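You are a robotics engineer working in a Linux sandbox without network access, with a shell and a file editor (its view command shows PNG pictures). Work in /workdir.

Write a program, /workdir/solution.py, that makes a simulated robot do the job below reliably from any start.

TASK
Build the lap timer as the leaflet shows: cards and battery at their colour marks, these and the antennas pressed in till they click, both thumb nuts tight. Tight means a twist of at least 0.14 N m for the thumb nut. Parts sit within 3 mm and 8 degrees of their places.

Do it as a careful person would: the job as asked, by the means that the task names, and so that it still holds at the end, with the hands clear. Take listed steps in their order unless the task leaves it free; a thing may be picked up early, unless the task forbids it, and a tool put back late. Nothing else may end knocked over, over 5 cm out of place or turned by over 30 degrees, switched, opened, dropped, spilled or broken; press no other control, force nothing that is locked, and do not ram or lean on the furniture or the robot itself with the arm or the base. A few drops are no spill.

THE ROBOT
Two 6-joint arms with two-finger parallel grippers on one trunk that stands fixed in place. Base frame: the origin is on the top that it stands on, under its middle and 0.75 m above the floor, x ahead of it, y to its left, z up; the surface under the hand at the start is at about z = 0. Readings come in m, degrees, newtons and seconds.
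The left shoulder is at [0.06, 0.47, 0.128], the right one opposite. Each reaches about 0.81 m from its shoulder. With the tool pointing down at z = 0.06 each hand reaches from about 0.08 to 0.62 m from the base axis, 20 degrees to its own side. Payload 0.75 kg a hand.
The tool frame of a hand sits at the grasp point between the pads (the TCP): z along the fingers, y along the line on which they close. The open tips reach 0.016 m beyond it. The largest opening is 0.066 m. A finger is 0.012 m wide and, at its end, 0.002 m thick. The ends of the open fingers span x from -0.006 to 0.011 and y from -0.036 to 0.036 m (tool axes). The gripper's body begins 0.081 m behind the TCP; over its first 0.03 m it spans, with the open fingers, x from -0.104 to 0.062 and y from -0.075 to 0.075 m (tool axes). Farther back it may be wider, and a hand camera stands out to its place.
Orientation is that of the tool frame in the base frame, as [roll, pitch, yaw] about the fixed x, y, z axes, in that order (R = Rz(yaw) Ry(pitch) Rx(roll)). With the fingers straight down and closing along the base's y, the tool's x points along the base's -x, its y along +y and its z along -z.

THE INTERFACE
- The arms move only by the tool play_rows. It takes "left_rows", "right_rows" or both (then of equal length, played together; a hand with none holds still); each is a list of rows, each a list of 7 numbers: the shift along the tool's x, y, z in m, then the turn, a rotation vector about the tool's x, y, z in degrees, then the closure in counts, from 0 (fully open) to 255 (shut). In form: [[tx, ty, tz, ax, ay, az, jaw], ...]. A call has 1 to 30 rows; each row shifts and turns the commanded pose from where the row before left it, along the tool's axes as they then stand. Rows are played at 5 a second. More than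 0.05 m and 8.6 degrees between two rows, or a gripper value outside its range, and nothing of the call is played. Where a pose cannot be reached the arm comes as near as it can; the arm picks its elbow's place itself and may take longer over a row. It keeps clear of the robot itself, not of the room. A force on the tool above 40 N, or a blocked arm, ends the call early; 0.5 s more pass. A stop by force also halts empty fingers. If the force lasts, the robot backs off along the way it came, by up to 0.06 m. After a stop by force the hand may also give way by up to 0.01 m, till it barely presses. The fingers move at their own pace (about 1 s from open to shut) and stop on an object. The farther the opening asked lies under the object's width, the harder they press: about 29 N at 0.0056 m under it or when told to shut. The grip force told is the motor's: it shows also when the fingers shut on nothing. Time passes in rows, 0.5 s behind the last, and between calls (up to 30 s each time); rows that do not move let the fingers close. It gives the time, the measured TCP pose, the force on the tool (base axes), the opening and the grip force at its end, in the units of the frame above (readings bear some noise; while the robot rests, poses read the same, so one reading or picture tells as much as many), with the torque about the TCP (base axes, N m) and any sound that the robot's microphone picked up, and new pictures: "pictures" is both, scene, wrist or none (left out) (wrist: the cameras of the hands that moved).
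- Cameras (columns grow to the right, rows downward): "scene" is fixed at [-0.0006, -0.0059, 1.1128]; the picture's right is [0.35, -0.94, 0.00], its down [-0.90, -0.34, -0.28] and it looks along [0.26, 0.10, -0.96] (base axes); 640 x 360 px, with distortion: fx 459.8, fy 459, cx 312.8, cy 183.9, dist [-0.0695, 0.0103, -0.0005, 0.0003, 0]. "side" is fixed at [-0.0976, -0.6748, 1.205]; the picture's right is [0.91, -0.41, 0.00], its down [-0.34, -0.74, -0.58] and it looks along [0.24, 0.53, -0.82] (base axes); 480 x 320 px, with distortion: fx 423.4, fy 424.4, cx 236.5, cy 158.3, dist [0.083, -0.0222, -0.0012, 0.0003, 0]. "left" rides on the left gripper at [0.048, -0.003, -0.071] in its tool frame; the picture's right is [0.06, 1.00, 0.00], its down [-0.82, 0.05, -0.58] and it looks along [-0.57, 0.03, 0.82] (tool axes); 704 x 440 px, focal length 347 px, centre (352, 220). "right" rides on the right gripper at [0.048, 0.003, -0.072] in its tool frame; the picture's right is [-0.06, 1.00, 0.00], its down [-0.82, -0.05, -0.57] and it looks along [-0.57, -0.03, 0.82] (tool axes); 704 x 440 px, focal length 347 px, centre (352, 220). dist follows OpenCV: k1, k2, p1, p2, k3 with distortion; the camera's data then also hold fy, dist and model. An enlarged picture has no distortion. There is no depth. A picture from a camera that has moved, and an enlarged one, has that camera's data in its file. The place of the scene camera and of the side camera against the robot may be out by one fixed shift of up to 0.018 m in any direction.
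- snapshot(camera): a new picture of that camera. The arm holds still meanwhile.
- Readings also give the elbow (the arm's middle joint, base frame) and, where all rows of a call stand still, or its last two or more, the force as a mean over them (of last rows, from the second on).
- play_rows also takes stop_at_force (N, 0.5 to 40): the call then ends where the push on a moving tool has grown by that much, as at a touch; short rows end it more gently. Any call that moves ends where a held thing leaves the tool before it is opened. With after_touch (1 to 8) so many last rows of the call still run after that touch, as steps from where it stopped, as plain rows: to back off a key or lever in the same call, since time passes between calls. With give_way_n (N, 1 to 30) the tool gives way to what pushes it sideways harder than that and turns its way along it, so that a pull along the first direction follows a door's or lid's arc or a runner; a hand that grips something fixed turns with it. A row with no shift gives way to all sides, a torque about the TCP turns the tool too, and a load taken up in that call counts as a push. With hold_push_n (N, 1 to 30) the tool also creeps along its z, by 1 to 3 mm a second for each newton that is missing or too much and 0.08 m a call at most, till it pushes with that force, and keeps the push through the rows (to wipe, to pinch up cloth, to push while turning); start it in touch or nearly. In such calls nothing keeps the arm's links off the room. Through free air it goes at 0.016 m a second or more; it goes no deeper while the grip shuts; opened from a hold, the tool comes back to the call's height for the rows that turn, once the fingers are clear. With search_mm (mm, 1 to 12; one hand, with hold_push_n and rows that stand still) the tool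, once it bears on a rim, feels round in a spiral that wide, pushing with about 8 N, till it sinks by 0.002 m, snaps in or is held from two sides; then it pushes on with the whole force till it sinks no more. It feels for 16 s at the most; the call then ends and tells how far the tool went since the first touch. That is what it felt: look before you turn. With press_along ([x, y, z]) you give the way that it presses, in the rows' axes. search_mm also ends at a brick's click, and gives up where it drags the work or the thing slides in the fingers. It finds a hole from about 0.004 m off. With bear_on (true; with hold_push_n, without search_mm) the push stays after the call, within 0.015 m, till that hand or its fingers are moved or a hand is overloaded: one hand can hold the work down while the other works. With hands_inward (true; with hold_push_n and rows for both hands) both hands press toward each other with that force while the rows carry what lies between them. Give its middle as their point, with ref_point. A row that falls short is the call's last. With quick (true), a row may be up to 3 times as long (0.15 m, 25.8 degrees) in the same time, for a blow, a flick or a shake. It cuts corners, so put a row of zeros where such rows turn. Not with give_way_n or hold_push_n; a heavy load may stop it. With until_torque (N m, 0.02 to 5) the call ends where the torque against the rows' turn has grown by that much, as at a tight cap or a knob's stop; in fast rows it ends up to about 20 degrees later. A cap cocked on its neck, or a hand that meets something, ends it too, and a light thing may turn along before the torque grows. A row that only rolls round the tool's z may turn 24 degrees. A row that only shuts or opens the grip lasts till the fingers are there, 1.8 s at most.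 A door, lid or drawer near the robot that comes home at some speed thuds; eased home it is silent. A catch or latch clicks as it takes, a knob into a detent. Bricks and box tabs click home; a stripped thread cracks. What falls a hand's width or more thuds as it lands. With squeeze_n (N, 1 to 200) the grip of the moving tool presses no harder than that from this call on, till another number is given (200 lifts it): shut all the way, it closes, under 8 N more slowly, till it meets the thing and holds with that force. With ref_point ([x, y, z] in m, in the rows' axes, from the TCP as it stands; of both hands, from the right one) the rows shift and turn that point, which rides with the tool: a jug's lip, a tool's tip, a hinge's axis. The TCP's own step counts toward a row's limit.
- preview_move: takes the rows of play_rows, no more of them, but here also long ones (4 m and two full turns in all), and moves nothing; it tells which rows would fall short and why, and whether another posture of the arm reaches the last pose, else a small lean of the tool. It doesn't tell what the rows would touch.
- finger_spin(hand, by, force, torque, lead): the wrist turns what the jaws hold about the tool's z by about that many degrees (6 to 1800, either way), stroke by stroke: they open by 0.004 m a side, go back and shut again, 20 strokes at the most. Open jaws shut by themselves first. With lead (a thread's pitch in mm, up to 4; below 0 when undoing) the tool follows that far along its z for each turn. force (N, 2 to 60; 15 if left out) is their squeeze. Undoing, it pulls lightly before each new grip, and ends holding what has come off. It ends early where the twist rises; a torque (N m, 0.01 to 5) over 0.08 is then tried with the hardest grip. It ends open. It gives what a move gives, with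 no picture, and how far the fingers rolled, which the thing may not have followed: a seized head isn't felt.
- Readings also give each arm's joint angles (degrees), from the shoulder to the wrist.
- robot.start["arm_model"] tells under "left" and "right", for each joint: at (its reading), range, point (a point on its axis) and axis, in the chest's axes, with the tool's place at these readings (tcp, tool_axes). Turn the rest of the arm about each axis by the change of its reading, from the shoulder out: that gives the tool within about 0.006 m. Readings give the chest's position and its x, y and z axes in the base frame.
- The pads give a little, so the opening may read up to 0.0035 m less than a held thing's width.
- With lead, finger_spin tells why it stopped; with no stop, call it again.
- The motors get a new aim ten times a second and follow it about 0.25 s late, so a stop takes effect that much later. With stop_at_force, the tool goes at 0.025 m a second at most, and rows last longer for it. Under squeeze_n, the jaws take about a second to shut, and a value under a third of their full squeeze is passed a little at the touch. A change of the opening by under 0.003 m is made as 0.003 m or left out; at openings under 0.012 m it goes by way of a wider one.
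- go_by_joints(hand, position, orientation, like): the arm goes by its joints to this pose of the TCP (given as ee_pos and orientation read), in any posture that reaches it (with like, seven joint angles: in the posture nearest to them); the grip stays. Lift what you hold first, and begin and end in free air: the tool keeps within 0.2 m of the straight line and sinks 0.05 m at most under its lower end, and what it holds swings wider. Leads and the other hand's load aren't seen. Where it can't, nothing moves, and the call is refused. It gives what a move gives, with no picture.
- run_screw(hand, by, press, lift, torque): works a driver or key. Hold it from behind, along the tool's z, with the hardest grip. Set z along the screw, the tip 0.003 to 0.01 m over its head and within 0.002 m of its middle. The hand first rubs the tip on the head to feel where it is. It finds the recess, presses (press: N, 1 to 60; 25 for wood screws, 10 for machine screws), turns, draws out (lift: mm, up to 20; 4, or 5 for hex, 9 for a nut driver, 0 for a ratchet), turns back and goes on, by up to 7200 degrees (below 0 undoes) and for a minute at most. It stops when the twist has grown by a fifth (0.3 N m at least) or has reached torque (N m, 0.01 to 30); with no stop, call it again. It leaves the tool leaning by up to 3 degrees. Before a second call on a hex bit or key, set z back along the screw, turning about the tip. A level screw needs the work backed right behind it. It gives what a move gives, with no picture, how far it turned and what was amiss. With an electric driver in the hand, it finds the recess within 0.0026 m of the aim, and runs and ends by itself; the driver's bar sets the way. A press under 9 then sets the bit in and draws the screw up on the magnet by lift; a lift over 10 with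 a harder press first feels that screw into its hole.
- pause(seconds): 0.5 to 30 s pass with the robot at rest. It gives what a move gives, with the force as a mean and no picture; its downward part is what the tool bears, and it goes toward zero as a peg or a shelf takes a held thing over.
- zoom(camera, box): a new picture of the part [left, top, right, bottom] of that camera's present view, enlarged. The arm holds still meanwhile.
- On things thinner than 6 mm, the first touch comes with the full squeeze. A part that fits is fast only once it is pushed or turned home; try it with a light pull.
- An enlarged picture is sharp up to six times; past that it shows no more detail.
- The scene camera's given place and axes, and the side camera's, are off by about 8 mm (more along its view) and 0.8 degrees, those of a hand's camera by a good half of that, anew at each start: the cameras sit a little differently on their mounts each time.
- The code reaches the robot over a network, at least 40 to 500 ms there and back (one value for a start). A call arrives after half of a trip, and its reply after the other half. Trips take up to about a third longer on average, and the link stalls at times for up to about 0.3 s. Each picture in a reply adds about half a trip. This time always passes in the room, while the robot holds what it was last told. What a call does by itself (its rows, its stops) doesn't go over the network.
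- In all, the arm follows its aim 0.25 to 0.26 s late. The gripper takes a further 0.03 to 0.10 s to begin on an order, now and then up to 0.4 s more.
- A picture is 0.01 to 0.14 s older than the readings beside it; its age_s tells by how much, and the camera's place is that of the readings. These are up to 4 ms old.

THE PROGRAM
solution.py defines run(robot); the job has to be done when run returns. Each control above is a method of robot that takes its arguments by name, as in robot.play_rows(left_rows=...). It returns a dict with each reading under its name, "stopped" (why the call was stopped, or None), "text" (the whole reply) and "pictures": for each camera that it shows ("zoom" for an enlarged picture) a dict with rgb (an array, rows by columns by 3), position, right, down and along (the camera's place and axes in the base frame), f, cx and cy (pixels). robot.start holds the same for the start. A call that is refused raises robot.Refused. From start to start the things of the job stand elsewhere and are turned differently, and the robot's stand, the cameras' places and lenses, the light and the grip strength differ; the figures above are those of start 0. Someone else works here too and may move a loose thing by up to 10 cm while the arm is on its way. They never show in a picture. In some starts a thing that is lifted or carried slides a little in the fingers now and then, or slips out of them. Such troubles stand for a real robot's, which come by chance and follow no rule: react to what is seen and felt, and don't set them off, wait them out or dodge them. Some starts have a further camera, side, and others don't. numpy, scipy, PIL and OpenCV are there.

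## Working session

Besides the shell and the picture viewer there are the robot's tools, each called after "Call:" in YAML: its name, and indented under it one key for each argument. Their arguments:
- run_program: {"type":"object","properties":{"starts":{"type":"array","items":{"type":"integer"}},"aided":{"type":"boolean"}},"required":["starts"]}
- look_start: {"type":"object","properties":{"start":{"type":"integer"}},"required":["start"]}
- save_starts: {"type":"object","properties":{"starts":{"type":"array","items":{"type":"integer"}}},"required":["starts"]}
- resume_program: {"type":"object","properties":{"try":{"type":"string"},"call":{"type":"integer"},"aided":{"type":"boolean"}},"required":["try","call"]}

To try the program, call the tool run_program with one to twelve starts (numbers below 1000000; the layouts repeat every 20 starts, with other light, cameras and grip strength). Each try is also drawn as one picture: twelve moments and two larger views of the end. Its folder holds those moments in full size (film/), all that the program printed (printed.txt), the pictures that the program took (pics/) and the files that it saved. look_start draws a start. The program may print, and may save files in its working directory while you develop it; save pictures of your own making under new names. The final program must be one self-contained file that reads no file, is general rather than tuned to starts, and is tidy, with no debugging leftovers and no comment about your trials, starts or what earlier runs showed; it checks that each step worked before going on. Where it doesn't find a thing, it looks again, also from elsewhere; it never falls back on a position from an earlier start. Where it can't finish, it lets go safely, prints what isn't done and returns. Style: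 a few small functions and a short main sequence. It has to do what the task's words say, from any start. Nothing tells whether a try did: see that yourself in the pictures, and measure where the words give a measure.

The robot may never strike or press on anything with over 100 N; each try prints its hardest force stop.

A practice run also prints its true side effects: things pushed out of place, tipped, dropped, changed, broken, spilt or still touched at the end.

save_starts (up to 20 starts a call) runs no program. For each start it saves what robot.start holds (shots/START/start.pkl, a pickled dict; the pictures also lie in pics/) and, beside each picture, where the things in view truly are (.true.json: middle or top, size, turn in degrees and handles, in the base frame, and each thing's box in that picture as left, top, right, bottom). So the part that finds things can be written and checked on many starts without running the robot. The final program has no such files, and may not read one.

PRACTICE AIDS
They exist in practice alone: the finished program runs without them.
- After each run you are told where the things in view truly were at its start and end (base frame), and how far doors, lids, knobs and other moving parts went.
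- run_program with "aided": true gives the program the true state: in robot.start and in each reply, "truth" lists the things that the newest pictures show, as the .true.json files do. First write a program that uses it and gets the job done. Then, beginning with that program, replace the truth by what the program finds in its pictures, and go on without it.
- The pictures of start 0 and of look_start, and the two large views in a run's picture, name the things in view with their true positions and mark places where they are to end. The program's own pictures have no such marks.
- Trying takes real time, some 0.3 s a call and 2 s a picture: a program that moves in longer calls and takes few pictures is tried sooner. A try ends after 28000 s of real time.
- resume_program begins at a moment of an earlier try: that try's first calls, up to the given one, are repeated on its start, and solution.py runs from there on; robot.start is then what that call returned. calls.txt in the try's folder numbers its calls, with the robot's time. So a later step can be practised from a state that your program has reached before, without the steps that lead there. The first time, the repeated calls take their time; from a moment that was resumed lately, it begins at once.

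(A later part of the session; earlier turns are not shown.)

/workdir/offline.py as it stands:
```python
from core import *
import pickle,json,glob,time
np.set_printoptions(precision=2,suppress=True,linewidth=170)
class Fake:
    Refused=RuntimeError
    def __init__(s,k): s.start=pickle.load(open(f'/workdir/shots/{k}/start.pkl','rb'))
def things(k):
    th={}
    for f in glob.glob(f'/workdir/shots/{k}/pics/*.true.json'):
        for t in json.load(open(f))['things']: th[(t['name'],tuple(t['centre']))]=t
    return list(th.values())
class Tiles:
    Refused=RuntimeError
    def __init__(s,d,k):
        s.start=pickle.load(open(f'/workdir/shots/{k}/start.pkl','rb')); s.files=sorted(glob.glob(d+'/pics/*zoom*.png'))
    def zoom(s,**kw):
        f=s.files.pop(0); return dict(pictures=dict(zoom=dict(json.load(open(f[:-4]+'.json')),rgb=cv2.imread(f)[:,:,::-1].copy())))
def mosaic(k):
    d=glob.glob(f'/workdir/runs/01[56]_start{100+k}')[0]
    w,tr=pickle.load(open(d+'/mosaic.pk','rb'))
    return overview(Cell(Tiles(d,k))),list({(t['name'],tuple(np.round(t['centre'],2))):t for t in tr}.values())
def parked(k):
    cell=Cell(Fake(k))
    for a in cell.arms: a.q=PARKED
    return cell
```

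```bash
cd /workdir && ls && wc -l src/*.py
```

```text
__pycache__
build.py
core.py
dbg.py
dev.py
devrun.py
ed.py
keep
lg.py
offline.py
old
ov.py
pics
rd.py
rg.py
runs
shots
solution.py
src
start0
t1.py
t10.py
t11.py
t12.py
t13.py
t13.sh
t2.py
t3.py
t4.py
t5.py
t6.py
t7.py
t8.py
t9.py
te.py
tile.py
tn.py
tp.py
tq.py
ts.py
v
x29.py
x30.py
xcell.py
xlib.py
  108 src/1_geometry.py
  118 src/2_shapes.py
  187 src/3_vision.py
  119 src/4_parts.py
  252 src/5_robot.py
  189 src/6_planning.py
  127 src/7_cell.py
  143 src/8_finding.py
  259 src/9_actions.py
   87 src/A_main.py
 1589 total
```

```bash
cd /workdir && cat dev.py devrun.py build.py t5.py t6.py
```

```text
"""development shim: logging, overlays, checkpoints"""
import sys,os,pickle,time,traceback,json
sys.path.insert(0,'/workdir')
import core
from core import *
from dbg import show,mmdeg
class S: txt=None; n=0; k=0; t=0; truth={}; last=None; pics=True; cell=None
def say(*a): print(f'{S.n:4d}',*a,file=S.txt)
def r1(v): return ' '.join('%.1f'%x for x in np.ravel(v))
_call=Cell.call
def call(s,control,**kw):
    S.n+=1
    try: r=_call(s,control,**kw)
    except Failed as e: S.n-=1; say('note refused' if 'found no way' in str(e) else 'REFUSED '+control+str(e)[:300]); raise
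    if 'time' in r: S.t=r['time']; S.last=r
    for t in r.get('truth',[]): S.truth.setdefault(t['name'],{})[S.n,len(S.truth.get(t['name'],{}))]=t
    d={k:v for k,v in r.items() if k!='pictures'}; d.update(call=control,kw=kw,n=S.n); pickle.dump(d,S.pk); S.pk.flush()
    if 'until_torque' in kw:
        a=[a for a in s.arms if a.name+'_rows' in kw][0]; say('   twist Tz',r[a.name+'_torque'][2],'w',r[a.name+'_gripper_width'],r[a.name+'_grip_force'],'nut at',r1((inv(a.pose())@s.belief.part())[:3,3]/MM))
    if r.get('stopped') or r.get('heard'): say('  !',control,r.get('stopped') or '',r.get('heard') or '')
    return r
Cell.call=call
_learn=Belief.learn
def learn(s,view,shape,fn,name=None,*a,**kw):
    fits=[]; bf=view.best_fit
    args=[]
    def spy(*a): args.append(a); fits.append(bf(*a)); return fits[-1]
    view.best_fit=spy; g=fn(); ok=_learn(s,view,shape,fn,name,*a,**kw); del view.best_fit
    T=fn(); f=min(fits,key=lambda f:norm(to_vec(inv(T)@f.pose)*[1,1,1,.02,.02,.02]))
    tag='base' if shape[0] is BASE[0] else 'fingers' if not isinstance(shape[0],Solid) else 'cover' if shape is COVER else 'part'
    say(f'   see {tag} {f.hits}/{f.count}',"" if ok else "BAD",'J%d'%(f is not fits[0]) if len(fits)>1 else '',r1(mmdeg(inv(g)@f.pose)),'| res',r1(mmdeg(inv(T)@f.pose)))
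    if S.pics and view.image.shape[1]<1000: cv2.imwrite(f'd{S.n:04d}_{tag}.jpg',show(view,[(shape,f.pose)],1.5),[1,80])
    if view.image.shape[1]<1000 and (f.share<.62 or f is not fits[0]): pickle.dump((np.uint8(view.image*255+.5),view.focal,view.centre,view.blockers,args),open(f'f{S.n:04d}_{tag}.pk','wb'))
    return ok
Belief.learn=learn
def wrap(name,describe=lambda *a:''):
    f=getattr(core,name)
    def g(*a,**k):
        say(f't{S.t:.0f}',name.upper(),describe(*a)); return f(*a,**k)
    setattr(core,name,g)
def gr(T): return f'tilt{np.arccos(min(1,-T[2,2]))/DEG:.0f}'
wrap('take',lambda c,a,g,p:f'{c.work.name} {a.name} w{g.width/MM:.0f} {gr(p@g.tool)} at {r1(p[:3,3]/MM)}')
for n in ('hand_over','set_down','insert','calibrate','tighten','stand_back','make_room','give_up'):
    if hasattr(core,n): wrap(n)
_survey=core.survey
def survey(cell):
    say(f't{S.t:.0f} SURVEY'); _survey(cell)
    say('  base',r1(cell.belief.of('base')/[MM,MM,DEG]),'|',' '.join(f"{p.name[:2]}{'' if P[2,2]>.9 else '_'}({P[0,3]/MM:.0f},{P[1,3]/MM:.0f})" for p,P in cell.known(None) if not p.placed),'missing',[p.name for p in cell.missing()])
core.survey=survey
_over=core.overview
def overview(cell):
    v=_over(cell); cv2.imwrite(f'd{S.n:04d}_over.jpg',(v.image[:,:,::-1]*255).astype(np.uint8),[1,80]); return v
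core.overview=overview
def where(cell):
    b=cell.belief; P=inv(b.base()@cell.work.seat)@b.part(); return r1(P[:3,3]/MM)+' tilt %.1f'%(np.arccos(min(1,P[2,2]))/DEG)
_land=Approach.land
def land(s,T):
    _land(s,T); say('   land',r1((s.arm.pose()-T)[:3,3]/MM))
Approach.land=land
_press=Approach.press
def press(s,T,point,force):
    _press(s,T,point,force); say('   press',force,where(s.arm.cell),'F',r1(S.last[s.arm.name+'_contact_force']))
Approach.press=press
_grip=Arm.grip
def grip(s,o,*a,**k):
    _grip(s,o,*a,**k)
    if not o: say('   shut %.1f'%(s.opening/MM))
Arm.grip=grip
_release=core.release
def release(cell,arm):
    P=_release(cell,arm); say('   released',where(cell)); return P
core.release=release
_tighten=core.tighten
def tighten(cell):
    checkpoint(cell,'n%d'%cell.parts.index(cell.work)); _tighten(cell)
core.tighten=tighten
def nuts():
    return [(t['centre'],t['yaw']) for t in S.last.get('truth',[]) if t['name'] in('timer base','thumb nut') and t['centre'][2]>.02]
_stroke=core.stroke
def stroke(cell,arm,roll,rows,limit,*a):
    r=_stroke(cell,arm,roll,rows,limit,*a)
    say('  stroke',limit,'turned %.0f of %d'%(abs(arm.q[5]-roll)/DEG,sum(rows)),r); return r
core.stroke=stroke
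_see_work=Cell.see_work
def see_work(s,arm,view):
    _see_work(s,arm,view)
    if s.work.placed and s.work.slack: say('   nut',where(s),nuts())
Cell.see_work=see_work
def checkpoint(cell,tag):
    r=cell.robot; cell.robot=None; pickle.dump((cell,S.n,S.t),open(f'ck_{tag}.pk','wb')); cell.robot=r; say(f't{S.t:.0f} CHECKPOINT',tag)
_fit=core.fit
def fit(cell,part):
    if not part.done(): checkpoint(cell,cell.parts.index(part))
    if cell.parts.index(part)>=S.stop: raise KeyboardInterrupt
    _fit(cell,part)
core.fit=fit
_Failed=Failed.__init__ #
def finit(s,*a): _Failed(s,*a); 'found no way' in str(a) or say('FAILED',*[str(x)[:200] for x in a])
Failed.__init__=finit
def begin(stop=99,pics=True):
    S.txt=open('log.txt','w',buffering=1); S.pk=open('log.pk','wb'); S.stop=stop; S.pics=pics
def restore(robot,path):
    cell,S.n,S.t=pickle.load(open('/workdir/runs/'+path,'rb')); cell.robot=robot
    fresh=Cell.__new__(Cell); 
    for p,f in zip(cell.parts,[*map(card, CARD_SLOTS), battery(), cover(), *map(nut, range(2)), *map(antenna, range(4))]):
        p.__dict__.update({n:x for n,x in f.__dict__.items() if n not in('pose','placed','slack','shape')}); p.shape=f.shape
    for a in cell.arms:
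        if not hasattr(a,'lens'): a.lens=View(pickle.load(open('/workdir/shots/0/start.pkl','rb'))['pictures'][a.name])
    cell.base_home=getattr(cell,'base_home',cell.belief.base()); cell.leaflet.shape=LEAFLET; cell.scene_size=(360,640)
    say('resumed at',S.t,robot.start['time']); return cell
def guarded(f,*a):
    try: f(*a)
    except KeyboardInterrupt: say('STOP')
    except Failed as e: say('GAVE UP',e)
    except Exception: traceback.print_exc(file=S.txt)
    say(f't{S.t:.0f} END')
import sys; sys.path.insert(0,'/workdir')
import dev,core
def run(robot):
    dev.begin(); dev.guarded(core.run,robot)
import glob,sys
def source(): return '\n\n'.join(open(f).read().strip('\n')+'\n' for f in sorted(glob.glob('/workdir/src/*.py')))
if __name__=='__main__':
    open('/workdir/core.py','w').write(source())
    if 'final' in sys.argv: open('/workdir/solution.py','w').write(source())
"""cache surveyed cells"""
from offline import *
import sys,core
for k in map(int,sys.argv[1:]):
    v,tr=mosaic(k); cell=parked(k); t0=time.time()
    core.overview=lambda c:v
    b=[t for t in tr if t['name']=='timer base'][0]
    survey(cell)
    d=[b['centre'][0]-cell.belief.of('base')[0],b['centre'][1]-cell.belief.of('base')[1]]
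    cell.belief.restart('base',[*b['centre'][:2],b['yaw']*DEG],BASE_CREEP*0)
    cell.belief.learn(v,BASE,lambda:inv(v.told_pose@from_vec(cell.belief.of('scene')))@cell.belief.base())
    survey(cell); out=[]
    for th in cell.parts:
        c=apply(th.pose,(th.low+th.high)/2); nm=th.name.split()[-1] if 'card' in th.name else th.name.rstrip(' 1234')
        out.append(min([norm(c-t['centre']) for t in tr if nm in t['name'] and 'holder' not in t['name']]+[9])/MM)
    print(k,f'{time.time()-t0:.0f}s',np.array(d)/MM,np.round(out),flush=True)
    cell.robot=None; pickle.dump(cell,open(f'v/cell{k}.pk','wb'))
"""kinematic dry run"""
from offline import *
import sys,core
core.FRICTION[:]=0; core.SAG[:]=0
def go(s,aim):
    if not np.isfinite(aim).all(): raise Failed('out of reach')
    if not in_range(aim): LOG.append('LIMIT%s'%(aim/DEG).round())
    s.aim=s.q=aim; N[0]+=1
Arm.go=go
def press(s,T,point,force):
    if force>15: s.arm.cell.heard+='snap'; LOG.append(f'q{s.arm.q[2]/DEG:.0f}')
Approach.press=press
def grip(s,o,*a): s.opening=o if o else W[0]
Arm.grip=grip
Cell.look=lambda s,a:None; Cell.see_base=Cell.see_work=lambda *a:None
ci=core.close_in
def close_in_(cell,arm,grip,way):
    W[0]=grip.width; T=cell.belief.part()@grip.tool
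    LOG.append(f"{arm.name[0].upper()}w{grip.width/MM:.0f}t{np.arccos(min(1,-T[2,2]))/DEG:.0f}{'c' if T[2,0]<-.1 else ''}"); ci(cell,arm,grip,way)
core.close_in=close_in_
rl=core.release
def release_(cell,arm):
    T=arm.pose(); g=Room(cell,cell.work).gaps(arm.balls(arm.q,cell.grip.opening)).min()
    LOG.append(f">t{np.arccos(min(1,-T[2,2]))/DEG:.0f}g{g/MM:.0f}"); return rl(cell,arm)
core.release=release_
def tighten_(cell):
    cell.belief.follow(cell.place_of(cell.work),spread(1,1)); _,arm,a,b=turning_post(cell,cell.place_of(cell.work))
    if not arm: LOG.append('SLIDE'); return make_room(cell)
    LOG.append(f'T{arm.name[0]}{abs(a-b)/DEG:.0f}')
    cell.park(cell.other(arm)); arm.grip(NUT_OPENING); cell.travel(arm, arm.backed(stand_over(cell, arm, a), 22 * MM)); arm.q=arm.backed(stand_over(cell, arm, a+np.sign(b-a)*40*DEG), 22 * MM); cell.work.slack=False
core.tighten=tighten_
def drag(s,T):
    d=(T-s.pose())[:2,3]; LOG.append(str((d/MM).round())); s.cell.belief.of('base')[:2]+=d; s.q=s.aim=s.solve(T)
Arm.drag=drag; core.survey=lambda c:[c.park(a) for a in c.arms]
su=core.size_up
def size_up_(cell,arm,q):
    n=cell.showing(arm,q)
    if n<=40:
        sb=Cell.see_base; Cell.see_base=lambda c,a,v: LOG.append(f'P{c.showing(a,a.q)}'); su(cell,arm,q); Cell.see_base=sb
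    else: su(cell,arm,q)
core.size_up=size_up_
W=[0]
for k in map(int,sys.argv[1:]):
    cell=pickle.load(open(f'v/cell{k}.pk','rb')); t0=time.time(); LOG=[]; N=[0]
    fresh=Cell(Fake(k))
    for p,f in zip(cell.parts,fresh.parts): p.__dict__.update({n:x for n,x in f.__dict__.items() if n!="pose"})
    cell.base_home=cell.belief.base()
    for a,f in zip(cell.arms,fresh.arms): a.lens=f.lens
    try:
        for arm in cell.arms:
            V=viewpoints(cell, arm, apply(cell.belief.base(), [0, 0, BOARD_TOP * MM]), 0.21, 5); LOG.append(str(len(V)))
            for q in V: cell.travel(arm,q)
            cell.park(arm)
    except Failed as e: LOG.append('CAL FAIL '+str(e))
    for part in cell.parts:
        LOG.append(' '+part.name[:2]+':'); cell.work=part
        try:
            for i in range(8):
                if part.done(): break
                advance(cell,part)
            else: LOG.append('LOOP')
        except Failed as e:
            LOG.append('FAIL('+str(e)+')'); part.placed=True; cell.belief.follow(np.eye(4),spread(1,1))
            for a in cell.arms: a.q=PARKED
    print(k,f'{time.time()-t0:.0f}s',N[0],''.join(LOG),flush=True)
```

```bash
cd /workdir && cat src/1_geometry.py src/2_shapes.py src/3_vision.py
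```

```text
"""Builds the lap timer: cards, battery, cover, thumb nuts and antennas, in the leaflet's order."""
import functools
import itertools

import cv2
import numpy as np
from numpy.linalg import inv, norm
from scipy.ndimage import gaussian_filter1d
from scipy.spatial import ConvexHull
from scipy.spatial.transform import Rotation

MM, DEG = 1e-3, np.pi / 180
UP = np.array([0, 0, 1.0])


class Failed(Exception):
    """A step did not work; the text says what was seen or felt."""


# ---------------------------------------------------------------- geometry

def frame(axes=np.eye(3), origin=(0, 0, 0)):
    T = np.eye(4)
    T[:3, :3], T[:3, 3] = axes, origin
    return T


def shift(x=0, y=0, z=0):
    return frame(origin=(x, y, z))


def turn(axis, angle):
    """Rotation about "x", "y" or "z"; an array of angles gives an array of frames."""
    i, j = {"x": (1, 2), "y": (2, 0), "z": (0, 1)}[axis]
    T = np.tile(np.eye(4), np.shape(angle) + (1, 1))
    T[..., i, i] = T[..., j, j] = np.cos(angle)
    T[..., j, i], T[..., i, j] = np.sin(angle), -np.sin(angle)
    return T


def apply(T, points):
    return np.asarray(points, float) @ T[:3, :3].T + T[:3, 3]


def to_vec(T):
    return np.r_[T[:3, 3], Rotation.from_matrix(T[:3, :3]).as_rotvec()]


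def from_vec(v):
    return frame(Rotation.from_rotvec(v[3:]).as_matrix(), v[:3])


def heading_of(T):
    return np.arctan2(T[1, 0], T[0, 0])


def unit(v):
    return v / (norm(v, axis=-1, keepdims=True) + 1e-12)


def ramp(x, low, high):
    return np.clip((x - low) / (high - low), 0, 1)


def spread(mm, degrees):
    """Covariance of a pose from its standard deviations along and about its own axes."""
    return np.diag(np.r_[np.full(3, MM) * mm, np.full(3, DEG) * degrees] ** 2)


def jacobian(function, x, step=1e-6):
    """How the frame function(x) moves, in its own axes, with each entry of x."""
    back = inv(function(x))
    moves = np.array([back @ function(x + d) for d in step * np.eye(len(x))])
    return np.c_[moves[:, :3, 3], moves[:, 2, 1], moves[:, 0, 2], moves[:, 1, 0]].T / step


# ---------------------------------------------------------------- kinematics

UPPER_ARM, FOREARM, HAND = np.array([0.06, 0, 0.3]), 0.3, 0.1997
TOOL_AXES, DOWN = frame([[0, 0, 1], [0, 1, 0], [-1, 0, 0]]), turn("y", np.pi)
JOINT_LOW = np.array([-150, -90, 24, -165, 15, -168]) * DEG
JOINT_HIGH = np.array([150, 65, 165, 165, 120, 168]) * DEG


def links(mirror, q):
    """Frames of elbow, wrist and tool, from the shoulder; mirror is -1 for the left arm and 1 for the right."""
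    q = np.moveaxis(q, -1, 0)
    elbow = turn("z", mirror * q[0]) @ turn("y", q[1]) @ shift(*UPPER_ARM)
    wrist = elbow @ turn("y", q[2] - np.pi / 2) @ turn("x", mirror * q[3]) @ shift(FOREARM)
    return elbow, wrist, wrist @ turn("y", q[4]) @ turn("x", mirror * q[5]) @ shift(HAND) @ TOOL_AXES


def joints_for(mirror, T):
    """Joint angles with the elbow up and the wrist bent down; NaN where T is out of reach."""
    wrist = T[..., :3, 3] - HAND * T[..., :3, 2]
    span, upper, crank = norm(wrist, axis=-1), norm(UPPER_ARM), np.arctan2(UPPER_ARM[0], UPPER_ARM[2])
    with np.errstate(invalid="ignore"):
        lean = np.arccos(wrist[..., 2] / span) - np.arccos((upper**2 + span**2 - FOREARM**2) / (2 * upper * span))
        bend = np.arccos((span**2 - upper**2 - FOREARM**2) / (2 * upper * FOREARM))
    heading = np.arctan2(wrist[..., 1], wrist[..., 0])
    R = turn("y", np.pi / 2 - lean - bend) @ turn("z", -heading) @ T @ TOOL_AXES.T
    return np.stack([mirror * heading, lean - crank, bend + crank,
                     mirror * np.arctan2(R[..., 1, 0], -R[..., 2, 0]), np.arccos(R[..., 0, 0].clip(-1, 1)),
                     mirror * np.arctan2(R[..., 0, 1], R[..., 0, 2])], -1)


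def in_range(q):
    return ((q >= JOINT_LOW) & (q <= JOINT_HIGH)).all(-1)
# ---------------------------------------------------------------- shapes (given in mm)

class Solid:
    """A convex body. With a colour, its outline is looked for in pictures."""

    def __init__(self, corners, colour=None):
        hull = ConvexHull(np.asarray(corners, float) * MM)
        self.corners, self.colour = hull.points[hull.vertices], colour
        self.planes = np.unique(hull.equations.round(6), axis=0)

    def placed(self, T):
        return Solid(apply(T, self.corners) / MM, self.colour)

    def hides(self, eye, points, margin):
        """Whether the way from the eye to each point leads through this body."""
        rate = (points - eye) @ self.planes[:, :3].T
        crossing = (margin - self.planes[:, :3] @ eye - self.planes[:, 3]) / np.where(rate == 0, 1e-12, rate)
        return np.where(rate < 0, crossing, 0).max(1) < np.where(rate >= 0, crossing, 1).min(1)


class Outline:
    """Points on a flat border, the way out of the colour at each, and the way the face looks."""

    def __init__(self, points, outward, colour, facing=UP):
        self.points, self.outward = np.array(points, float) * MM, np.array(outward, float)
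        self.colour, self.facing = colour, facing

    def placed(self, T):
        R = T[:3, :3]
        return Outline(apply(T, self.points) / MM, self.outward @ R.T, self.colour, R @ self.facing)

    def inverted(self):
        return Outline(self.points / MM, -self.outward, self.colour, self.facing)


def patch(x, y, z, length, width, colour, step=2.0):
    sides = [(1, 0, length, width), (-1, 0, length, width), (0, 1, width, length), (0, -1, width, length)]
    marks = [([x + i * a / 2 - j * t, y + j * a / 2 + i * t, z], [i, j, 0]) for i, j, a, b in sides
             for t in np.linspace(step / 2 - b / 2, b / 2 - step / 2, max(2, int(b / step)))]
    return Outline(*zip(*marks), colour)


def disc(x, y, z, diameter, colour):
    outward = turn("z", np.arange(24) * np.pi / 12)[:, :3, 0]
    return Outline(outward * diameter / 2 + [x, y, z], outward, colour)


def block(xs, ys, zs, colour=None, rounding=0.0):
    low, high = np.array([xs, ys, zs], float).T
    signs = np.array(list(itertools.product((-1, 1), repeat=3)))[:, None]
    bulges = unit(np.array(list(itertools.product((0, 1), repeat=3)))[1:])
    return Solid(((low + high) / 2 + signs * ((high - low) / 2 + rounding * (bulges - 1))).reshape(-1, 3), colour)


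def lathe(x, y, profile, colour=None):
    """A round body from (diameter, height) pairs."""
    ring = turn("z", np.arange(24) * np.pi / 12)[:, :3, 0]
    return Solid(np.vstack([ring * d / 2 + [x, y, z] for d, z in profile]), colour)


def extent(shape):
    corners = np.vstack([piece.corners if isinstance(piece, Solid) else piece.points for piece in shape])
    return corners.min(0), corners.max(0)


def finger_edges(opening):
    """The straight borders of both fingers as the hand's camera sees them, in tool axes."""
    edges = []
    for side in (1, -1):
        for a, b, outward, count in (((8.3, 0, 16), (-1.6, -0.1, 16), (0, -side, 0), 6),
                                     ((-1.6, -0.1, 16), (-18.4, 4.6, -30), (0, -side, 0), 30),
                                     ((8.5, 2.2, 15), (13.9, 14.2, -12), (1, 0, 0), 20)):
            a, b = (np.array([x, side * (y + opening / 2 / MM), z]) for x, y, z in (a, b))
            across = unit(np.cross(b - a, [48, 0, -71] - a))
            across *= np.sign(across @ outward)
            facing = unit(np.cross(b - a, across))
            facing *= np.sign(facing @ ([48, 0, -71] - a))
            edges.append(Outline(np.linspace(a, b, count + 2)[1:-1], [across] * count, "dark", facing))
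    return edges


def finger_bodies(side):
    wedge = [(8.4, 0, 16), (-1.6, 0, 16), (8.4, 2, 16), (-1.6, 2, 16), (-31, 8, -64), (24, 8, -64), (-31, 37, -64),
             (24, 37, -64)]
    return [Solid(np.multiply(wedge, [1, side, 1])), block((-31, 27.5), sorted((11 * side, 50 * side)), (-64, -46))]


def hand_balls(opening):
    """Balls (x, y, z, radius) that fill the hand, in tool axes."""
    balls = [(52, 0, -80, 27), (0, 0, -145, 48), (0, 0, -200, 48),
             *((x, y, -101, 25) for x in (-15, 15) for y in (-55, -18, 18, 55)),
             *((x, y, -104, 29) for x in (-50, -82) for y in (-10, 10))]
    for back, side in itertools.product((0.015, 0.07, 0.15, 0.25, 0.38, 0.54, 0.74, 1), (1, -1)):
        radius = 1 + 13.5 * back
        balls += [(x, side * (opening / 2 / MM + 8 * back + radius), 16 - 80 * back, radius)
                  for x in np.linspace(radius - 1.6 - 29.4 * back, 8.4 + 15.6 * back - radius, 3)]
    return np.array(balls) * MM


def box_balls(low, high):
    """Points spread through a box, as balls of no size."""
    steps = [np.linspace(a, b, 2 + int((b - a) / (25 * MM))) for a, b in zip(low, high)]
    return np.array(list(itertools.product(*steps, [0])))


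def carry(T, balls):
    """Balls at one pose or at each of an array of poses."""
    centres = balls[:, :3] @ np.swapaxes(T[..., :3, :3], -1, -2) + T[..., None, :3, 3]
    return np.concatenate([centres, np.broadcast_to(balls[:, 3:], centres.shape[:-1] + (1,))], -1)


def gap_between(balls, others):
    distance = norm(balls[..., None, :3] - others[..., None, :, :3], axis=-1)
    return (distance - balls[..., None, 3] - others[..., None, :, 3]).min((-1, -2))


FINGERS = {side: finger_bodies(side) for side in (1, -1)}
PAD, OPEN = np.array([3.4, 0, 9]) * MM, 66 * MM
# ---------------------------------------------------------------- vision

HUES = {"red": (3, 12), "orange": (24, 11), "yellow": (52, 12), "blue": (220, 22), "purple": (278, 25),
        "brass": (39, 14), "tan": (37, 12), "green": (125, 40)}


def likeness(rgb, colour, lenient=True):
    """How well each pixel fits a named colour, from 0 to 1. Leniently, brass may glare and black have a cast."""
    hsv = cv2.cvtColor(np.ascontiguousarray(rgb, np.float32), cv2.COLOR_RGB2HSV)
    hue, saturation, value = np.moveaxis(hsv, -1, 0)
    if colour == "dark":
        return ramp(value, 0.55, 0.4) * ramp(saturation * value - 0.05 * lenient, 0.11, 0.05)
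    if colour == "table":
        return ramp(abs(hue - 118), 60, 48) * ramp(saturation, 0.04, 0.1)
    middle, width = HUES[colour]
    off = abs((hue - middle + 180) % 360 - 180)
    like = ramp(off, width + 6, width - 2) * ramp(saturation, 0.22, 0.38) * ramp(value, 0.15, 0.3)
    if lenient and colour == "brass":
        return np.maximum(like, ramp(value, 0.78, 0.86) * np.maximum(ramp(hue, 84, 74), ramp(saturation, 0.14, 0.09)))
    return like


class View:
    """One picture. Poses of things are given in the camera's axes."""

    def __init__(self, picture):
        self.image = picture["rgb"].astype(np.float32) / 255
        self.focal, self.centre = picture["f"], np.array([picture["cx"], picture["cy"]]) - 0.5
        axes = np.array([picture["right"], picture["down"], picture["along"]]).T
        self.told_pose = frame(Rotation.from_matrix(axes).as_matrix(), picture["position"])
        self.blockers, self.maps = [], {}

    def pixels(self, T, points):
        seen = apply(T, points)
        return seen[..., :2] / np.maximum(seen[..., 2:], 1e-3) * self.focal + self.centre

    def screen(self, things):
        """Takes note of the poses and shapes of what may hide things."""
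        self.blockers = [(inv(T), body, self.pixels(T, body.corners)) for T, shape in things for body in shape
                         if isinstance(body, Solid)]

    def hidden(self, points):
        uv, hidden = self.pixels(np.eye(4), points), np.zeros(len(points), bool)
        for back, body, corners in self.blockers:
            near = ((uv > corners.min(0) - 4) & (uv < corners.max(0) + 4)).all(1)
            if near.any():
                hidden[near] |= body.hides(back[:3, 3], apply(back, points[near]), 0.7 * MM)
        return hidden

    def colour_maps(self, colour):
        """The likeness to a colour across the picture; for brass both with and without its glare."""
        if colour not in self.maps:
            soft = cv2.GaussianBlur(self.image, (0, 0), 0.8)
            self.maps[colour] = [cv2.GaussianBlur(likeness(soft, colour, lenient), (0, 0), 2)
                                 for lenient in {True, colour != "brass"}]
        return self.maps[colour]

    def spots(self, colour, angle):
        """Rays to the middles of the spots of a colour, and their sizes as angles; angle is the size looked for."""
        found = {}
        for like, level in itertools.product(self.colour_maps(colour), (0.15, 0.32, 0.6)):
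            blurred = cv2.GaussianBlur(like, (0, 0), angle * self.focal / 11)
            _, _, stats, middles = cv2.connectedComponentsWithStats(np.uint8(blurred > level))
            for middle, size in zip(middles[1:], np.sqrt(stats[1:, cv2.CC_STAT_AREA]) / self.focal):
                found.setdefault(tuple(middle // 4), []).append((np.r_[(middle - self.centre) / self.focal, 1], size))
        return [min(alike, key=lambda spot: abs(spot[1] - angle)) for alike in found.values()]

    def border(self, part, T):
        """Points on a part's border as seen from here, and the outward way at each in the picture."""
        if isinstance(part, Solid):
            uv = self.pixels(T, part.corners)
            ring = cv2.convexHull(uv.astype(np.float32), returnPoints=False)[:, 0]
            ring = np.r_[ring, ring[0]]
            steps = np.diff(uv[ring], axis=0)
            way = np.r_[0, np.cumsum(norm(steps, axis=1))]
            at = np.linspace(1e-6, way[-1], int(np.clip(way[-1] / 3, 12, 120)), endpoint=False)
            points = np.stack([np.interp(at, way, c) for c in part.corners[ring].T], 1)
            along, outward = steps[np.searchsorted(way, at) - 1], self.pixels(T, points) - uv.mean(0)
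        else:
            visible = unit(inv(T)[:3, 3] - part.points) @ part.facing > 0.3
            points, way_out = part.points[visible], part.outward[visible] * 1e-4
            uv = self.pixels(T, points)
            along = self.pixels(T, points + np.cross(part.facing, way_out)) - uv
            outward = self.pixels(T, points + way_out) - uv
        across = unit(along[:, ::-1] * [1, -1])
        return points, across * np.sign((across * outward).sum(1))[:, None]

    def samples(self, shape, T):
        """The border points of a shape that are in plain view, their outward ways and their colours."""
        parts = [k for k, part in enumerate(shape) if part.colour]
        borders = [self.border(shape[k], T) for k in parts]
        points, across = (np.vstack(a) for a in zip(*borders))
        owner = np.repeat(parts, [len(b[0]) for b in borders])
        uv, eye = self.pixels(T, points), inv(T)[:3, 3]
        free = (uv > 3).all(1) & (uv < np.array(self.image.shape[1::-1]) - 4).all(1) & (apply(T, points)[:, 2] > 0.02)
        for k, part in enumerate(shape):
            if isinstance(part, Solid):
                free &= (owner == k) | ~part.hides(eye, points, -0.2 * MM)
        free &= ~self.hidden(apply(T, points))
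        return points[free], across[free], np.array([part.colour or "" for part in shape])[owner[free]]

    def edges(self, uv, across, colours, reach):
        """For each point, how far out the picture's edge of that colour lies, and how sure that is."""
        t = np.arange(-reach - 4, reach + 4.01, 0.5)
        line, sideways = uv[:, None] + t[:, None] * across[:, None], (across[:, ::-1] * [1, -1])[:, None]
        profile = sum(cv2.remap(self.image, (line + s * sideways).astype(np.float32), None, cv2.INTER_LINEAR,
                                borderMode=cv2.BORDER_REPLICATE) for s in (-1, 0, 1)) / 3
        slope, light_slope = (norm(gaussian_filter1d(p, 1.4, axis=1, order=1), axis=2) for p in (profile, profile**2.6))
        score = (slope >= np.roll(slope, 1, 1)) & (slope > np.roll(slope, -1, 1)) & (abs(t) <= reach)
        score = score * slope / (slope + 0.03) * np.exp(-0.5 * (t / reach) ** 2)
        for colour in set(colours) - {"any"}:
            inside, outside = (likeness(profile[colours == colour], colour, lenient) for lenient in (True, False))
            outside = np.minimum(np.roll(outside, -4, 1), np.roll(outside, -7, 1))
            score[colours == colour] *= np.roll(inside, 4, 1) * (1 - 0.85 * outside)
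        rows, best = np.arange(len(uv)), score.argmax(1)
        near = (best[:, None] + np.arange(-2, 3)).clip(1, len(t) - 2)
        peak = near[rows, light_slope[rows[:, None], near].argmax(1)]
        a, b, c = (light_slope[rows, peak + k] for k in (-1, 0, 1))
        fine = (0.25 * (a - c) / np.minimum(a - 2 * b + c, -1e-9)).clip(-0.4, 0.4)
        return t[peak] + fine, ramp(score[rows, best], 0.1, 0.4)

    def match(self, shape, T, moves=np.zeros((1, 2))):
        """How well the colours fit a pose, for each of some moves across the picture, and the most they could."""
        points, across, colours = self.samples(shape, T)
        uv, score = self.pixels(T, points), np.zeros(len(moves))
        for colour in set(colours) - {"any"}:
            inner, outer = (np.float32(moves[:, None] + (uv + side * across)[colours == colour]) for side in (-3, 3))
            score += np.max([(cv2.remap(like, inner, None, cv2.INTER_LINEAR) - cv2.remap(like, outer, None, cv2.INTER_LINEAR)).sum(1)
                             for like in self.colour_maps(colour)], 0)
        return score, (colours != "any").sum()

    def mottle(self, T, points):
        """How much the picture's brightness varies among some points."""
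        return cv2.remap(self.image, np.float32(self.pixels(T, points))[None], None, cv2.INTER_LINEAR).mean(2).std()

    def slide(self, shape, T, span):
        """Moves a pose across the picture, by up to span pixels, to where the colours fit best."""
        moves = np.array(list(itertools.product(np.arange(-span, span + 1.0, 3), repeat=2)))
        move = moves[((1 + self.match(shape, T, moves)[0]) * (1 - 0.2 * (moves**2).sum(1) / span**2)).argmax()]
        return shift(*move * T[2, 3] / self.focal) @ T

    def fit(self, shape, guess, doubt, start=None, reaches=(12, 8, 5, 3, 2, 2)):
        """Lays a shape's borders on the picture's edges; doubt is the covariance of the guess."""
        T, prior = guess if start is None else start, inv(doubt)
        for reach in reaches:
            points, across, colours = self.samples(shape, T)
            if len(points) < 8:
                return Fit(T, doubt, 0, 8)
            uv = self.pixels(T, points)
            offset, sure = self.edges(uv, across, colours, reach)
            goal = uv + offset[:, None] * across
            for scale in np.array([1, 0.5, 0.25, 0.25]) * reach:
                miss, seen = ((goal - self.pixels(T, points)) * across).sum(1), apply(T, points)
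                pull = self.focal / seen[:, 2:] * np.c_[across, -(across * seen[:, :2]).sum(1) / seen[:, 2]] @ T[:3, :3]
                J = np.c_[pull, np.cross(points, pull)]
                weight = sure / (1 + (miss / max(scale, 0.7)) ** 2) ** 2 / max(1.5, scale) ** 2
                H = J.T @ (weight[:, None] * J) + prior
                T = T @ from_vec(np.linalg.solve(H, J.T @ (weight * miss) - prior @ to_vec(inv(guess) @ T)))
        hits = int(((sure > 0.3) & (abs(miss) < 1.3)).sum())
        return Fit(T, inv(H), hits, len(points))

    def noise(self, shape, T):
        """Covariance of a fit's steady errors: blurred edges make a small thing's distance and turn unsure."""
        low, high = extent(shape)
        sizes, distance = np.sort(high - low), norm(T[:3, 3])
        blur = 1.5 * distance / self.focal
        ray = np.r_[T[:3, 3] @ T[:3, :3], 0, 0, 0] * blur / sizes[1]
        return spread(0.3 * blur / MM, blur / sizes[2] / DEG) + np.outer(ray, ray)

    def best_fit(self, shape, guess, doubt):
        """A fit that searches as widely as the guess is doubtful."""
        span = 3 * np.sqrt(np.trace(doubt[:3, :3])) * self.focal / norm(guess[:3, 3])
        fits = [self.fit(shape, guess, doubt, reaches=(8, 5, 3, 2, 2))]
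        if span > 12:
            fits += [self.fit(shape, guess, doubt, self.slide(shape, shift(z=depth * MM) @ guess, min(span, 90)),
                              (20, 12, 8, 5, 3, 2, 2)) for depth in (-12, 0, 12)]
        return max(fits, key=lambda fit: fit.hits)


class Fit:
    """A fitted pose, its covariance, and how many of how many border points met an edge."""

    def __init__(self, pose, doubt, hits, count):
        self.pose, self.doubt, self.hits, self.count, self.share = pose, doubt, hits, count, hits / count

    def good(self, least):
        return self.hits > 6 + least * self.count
```

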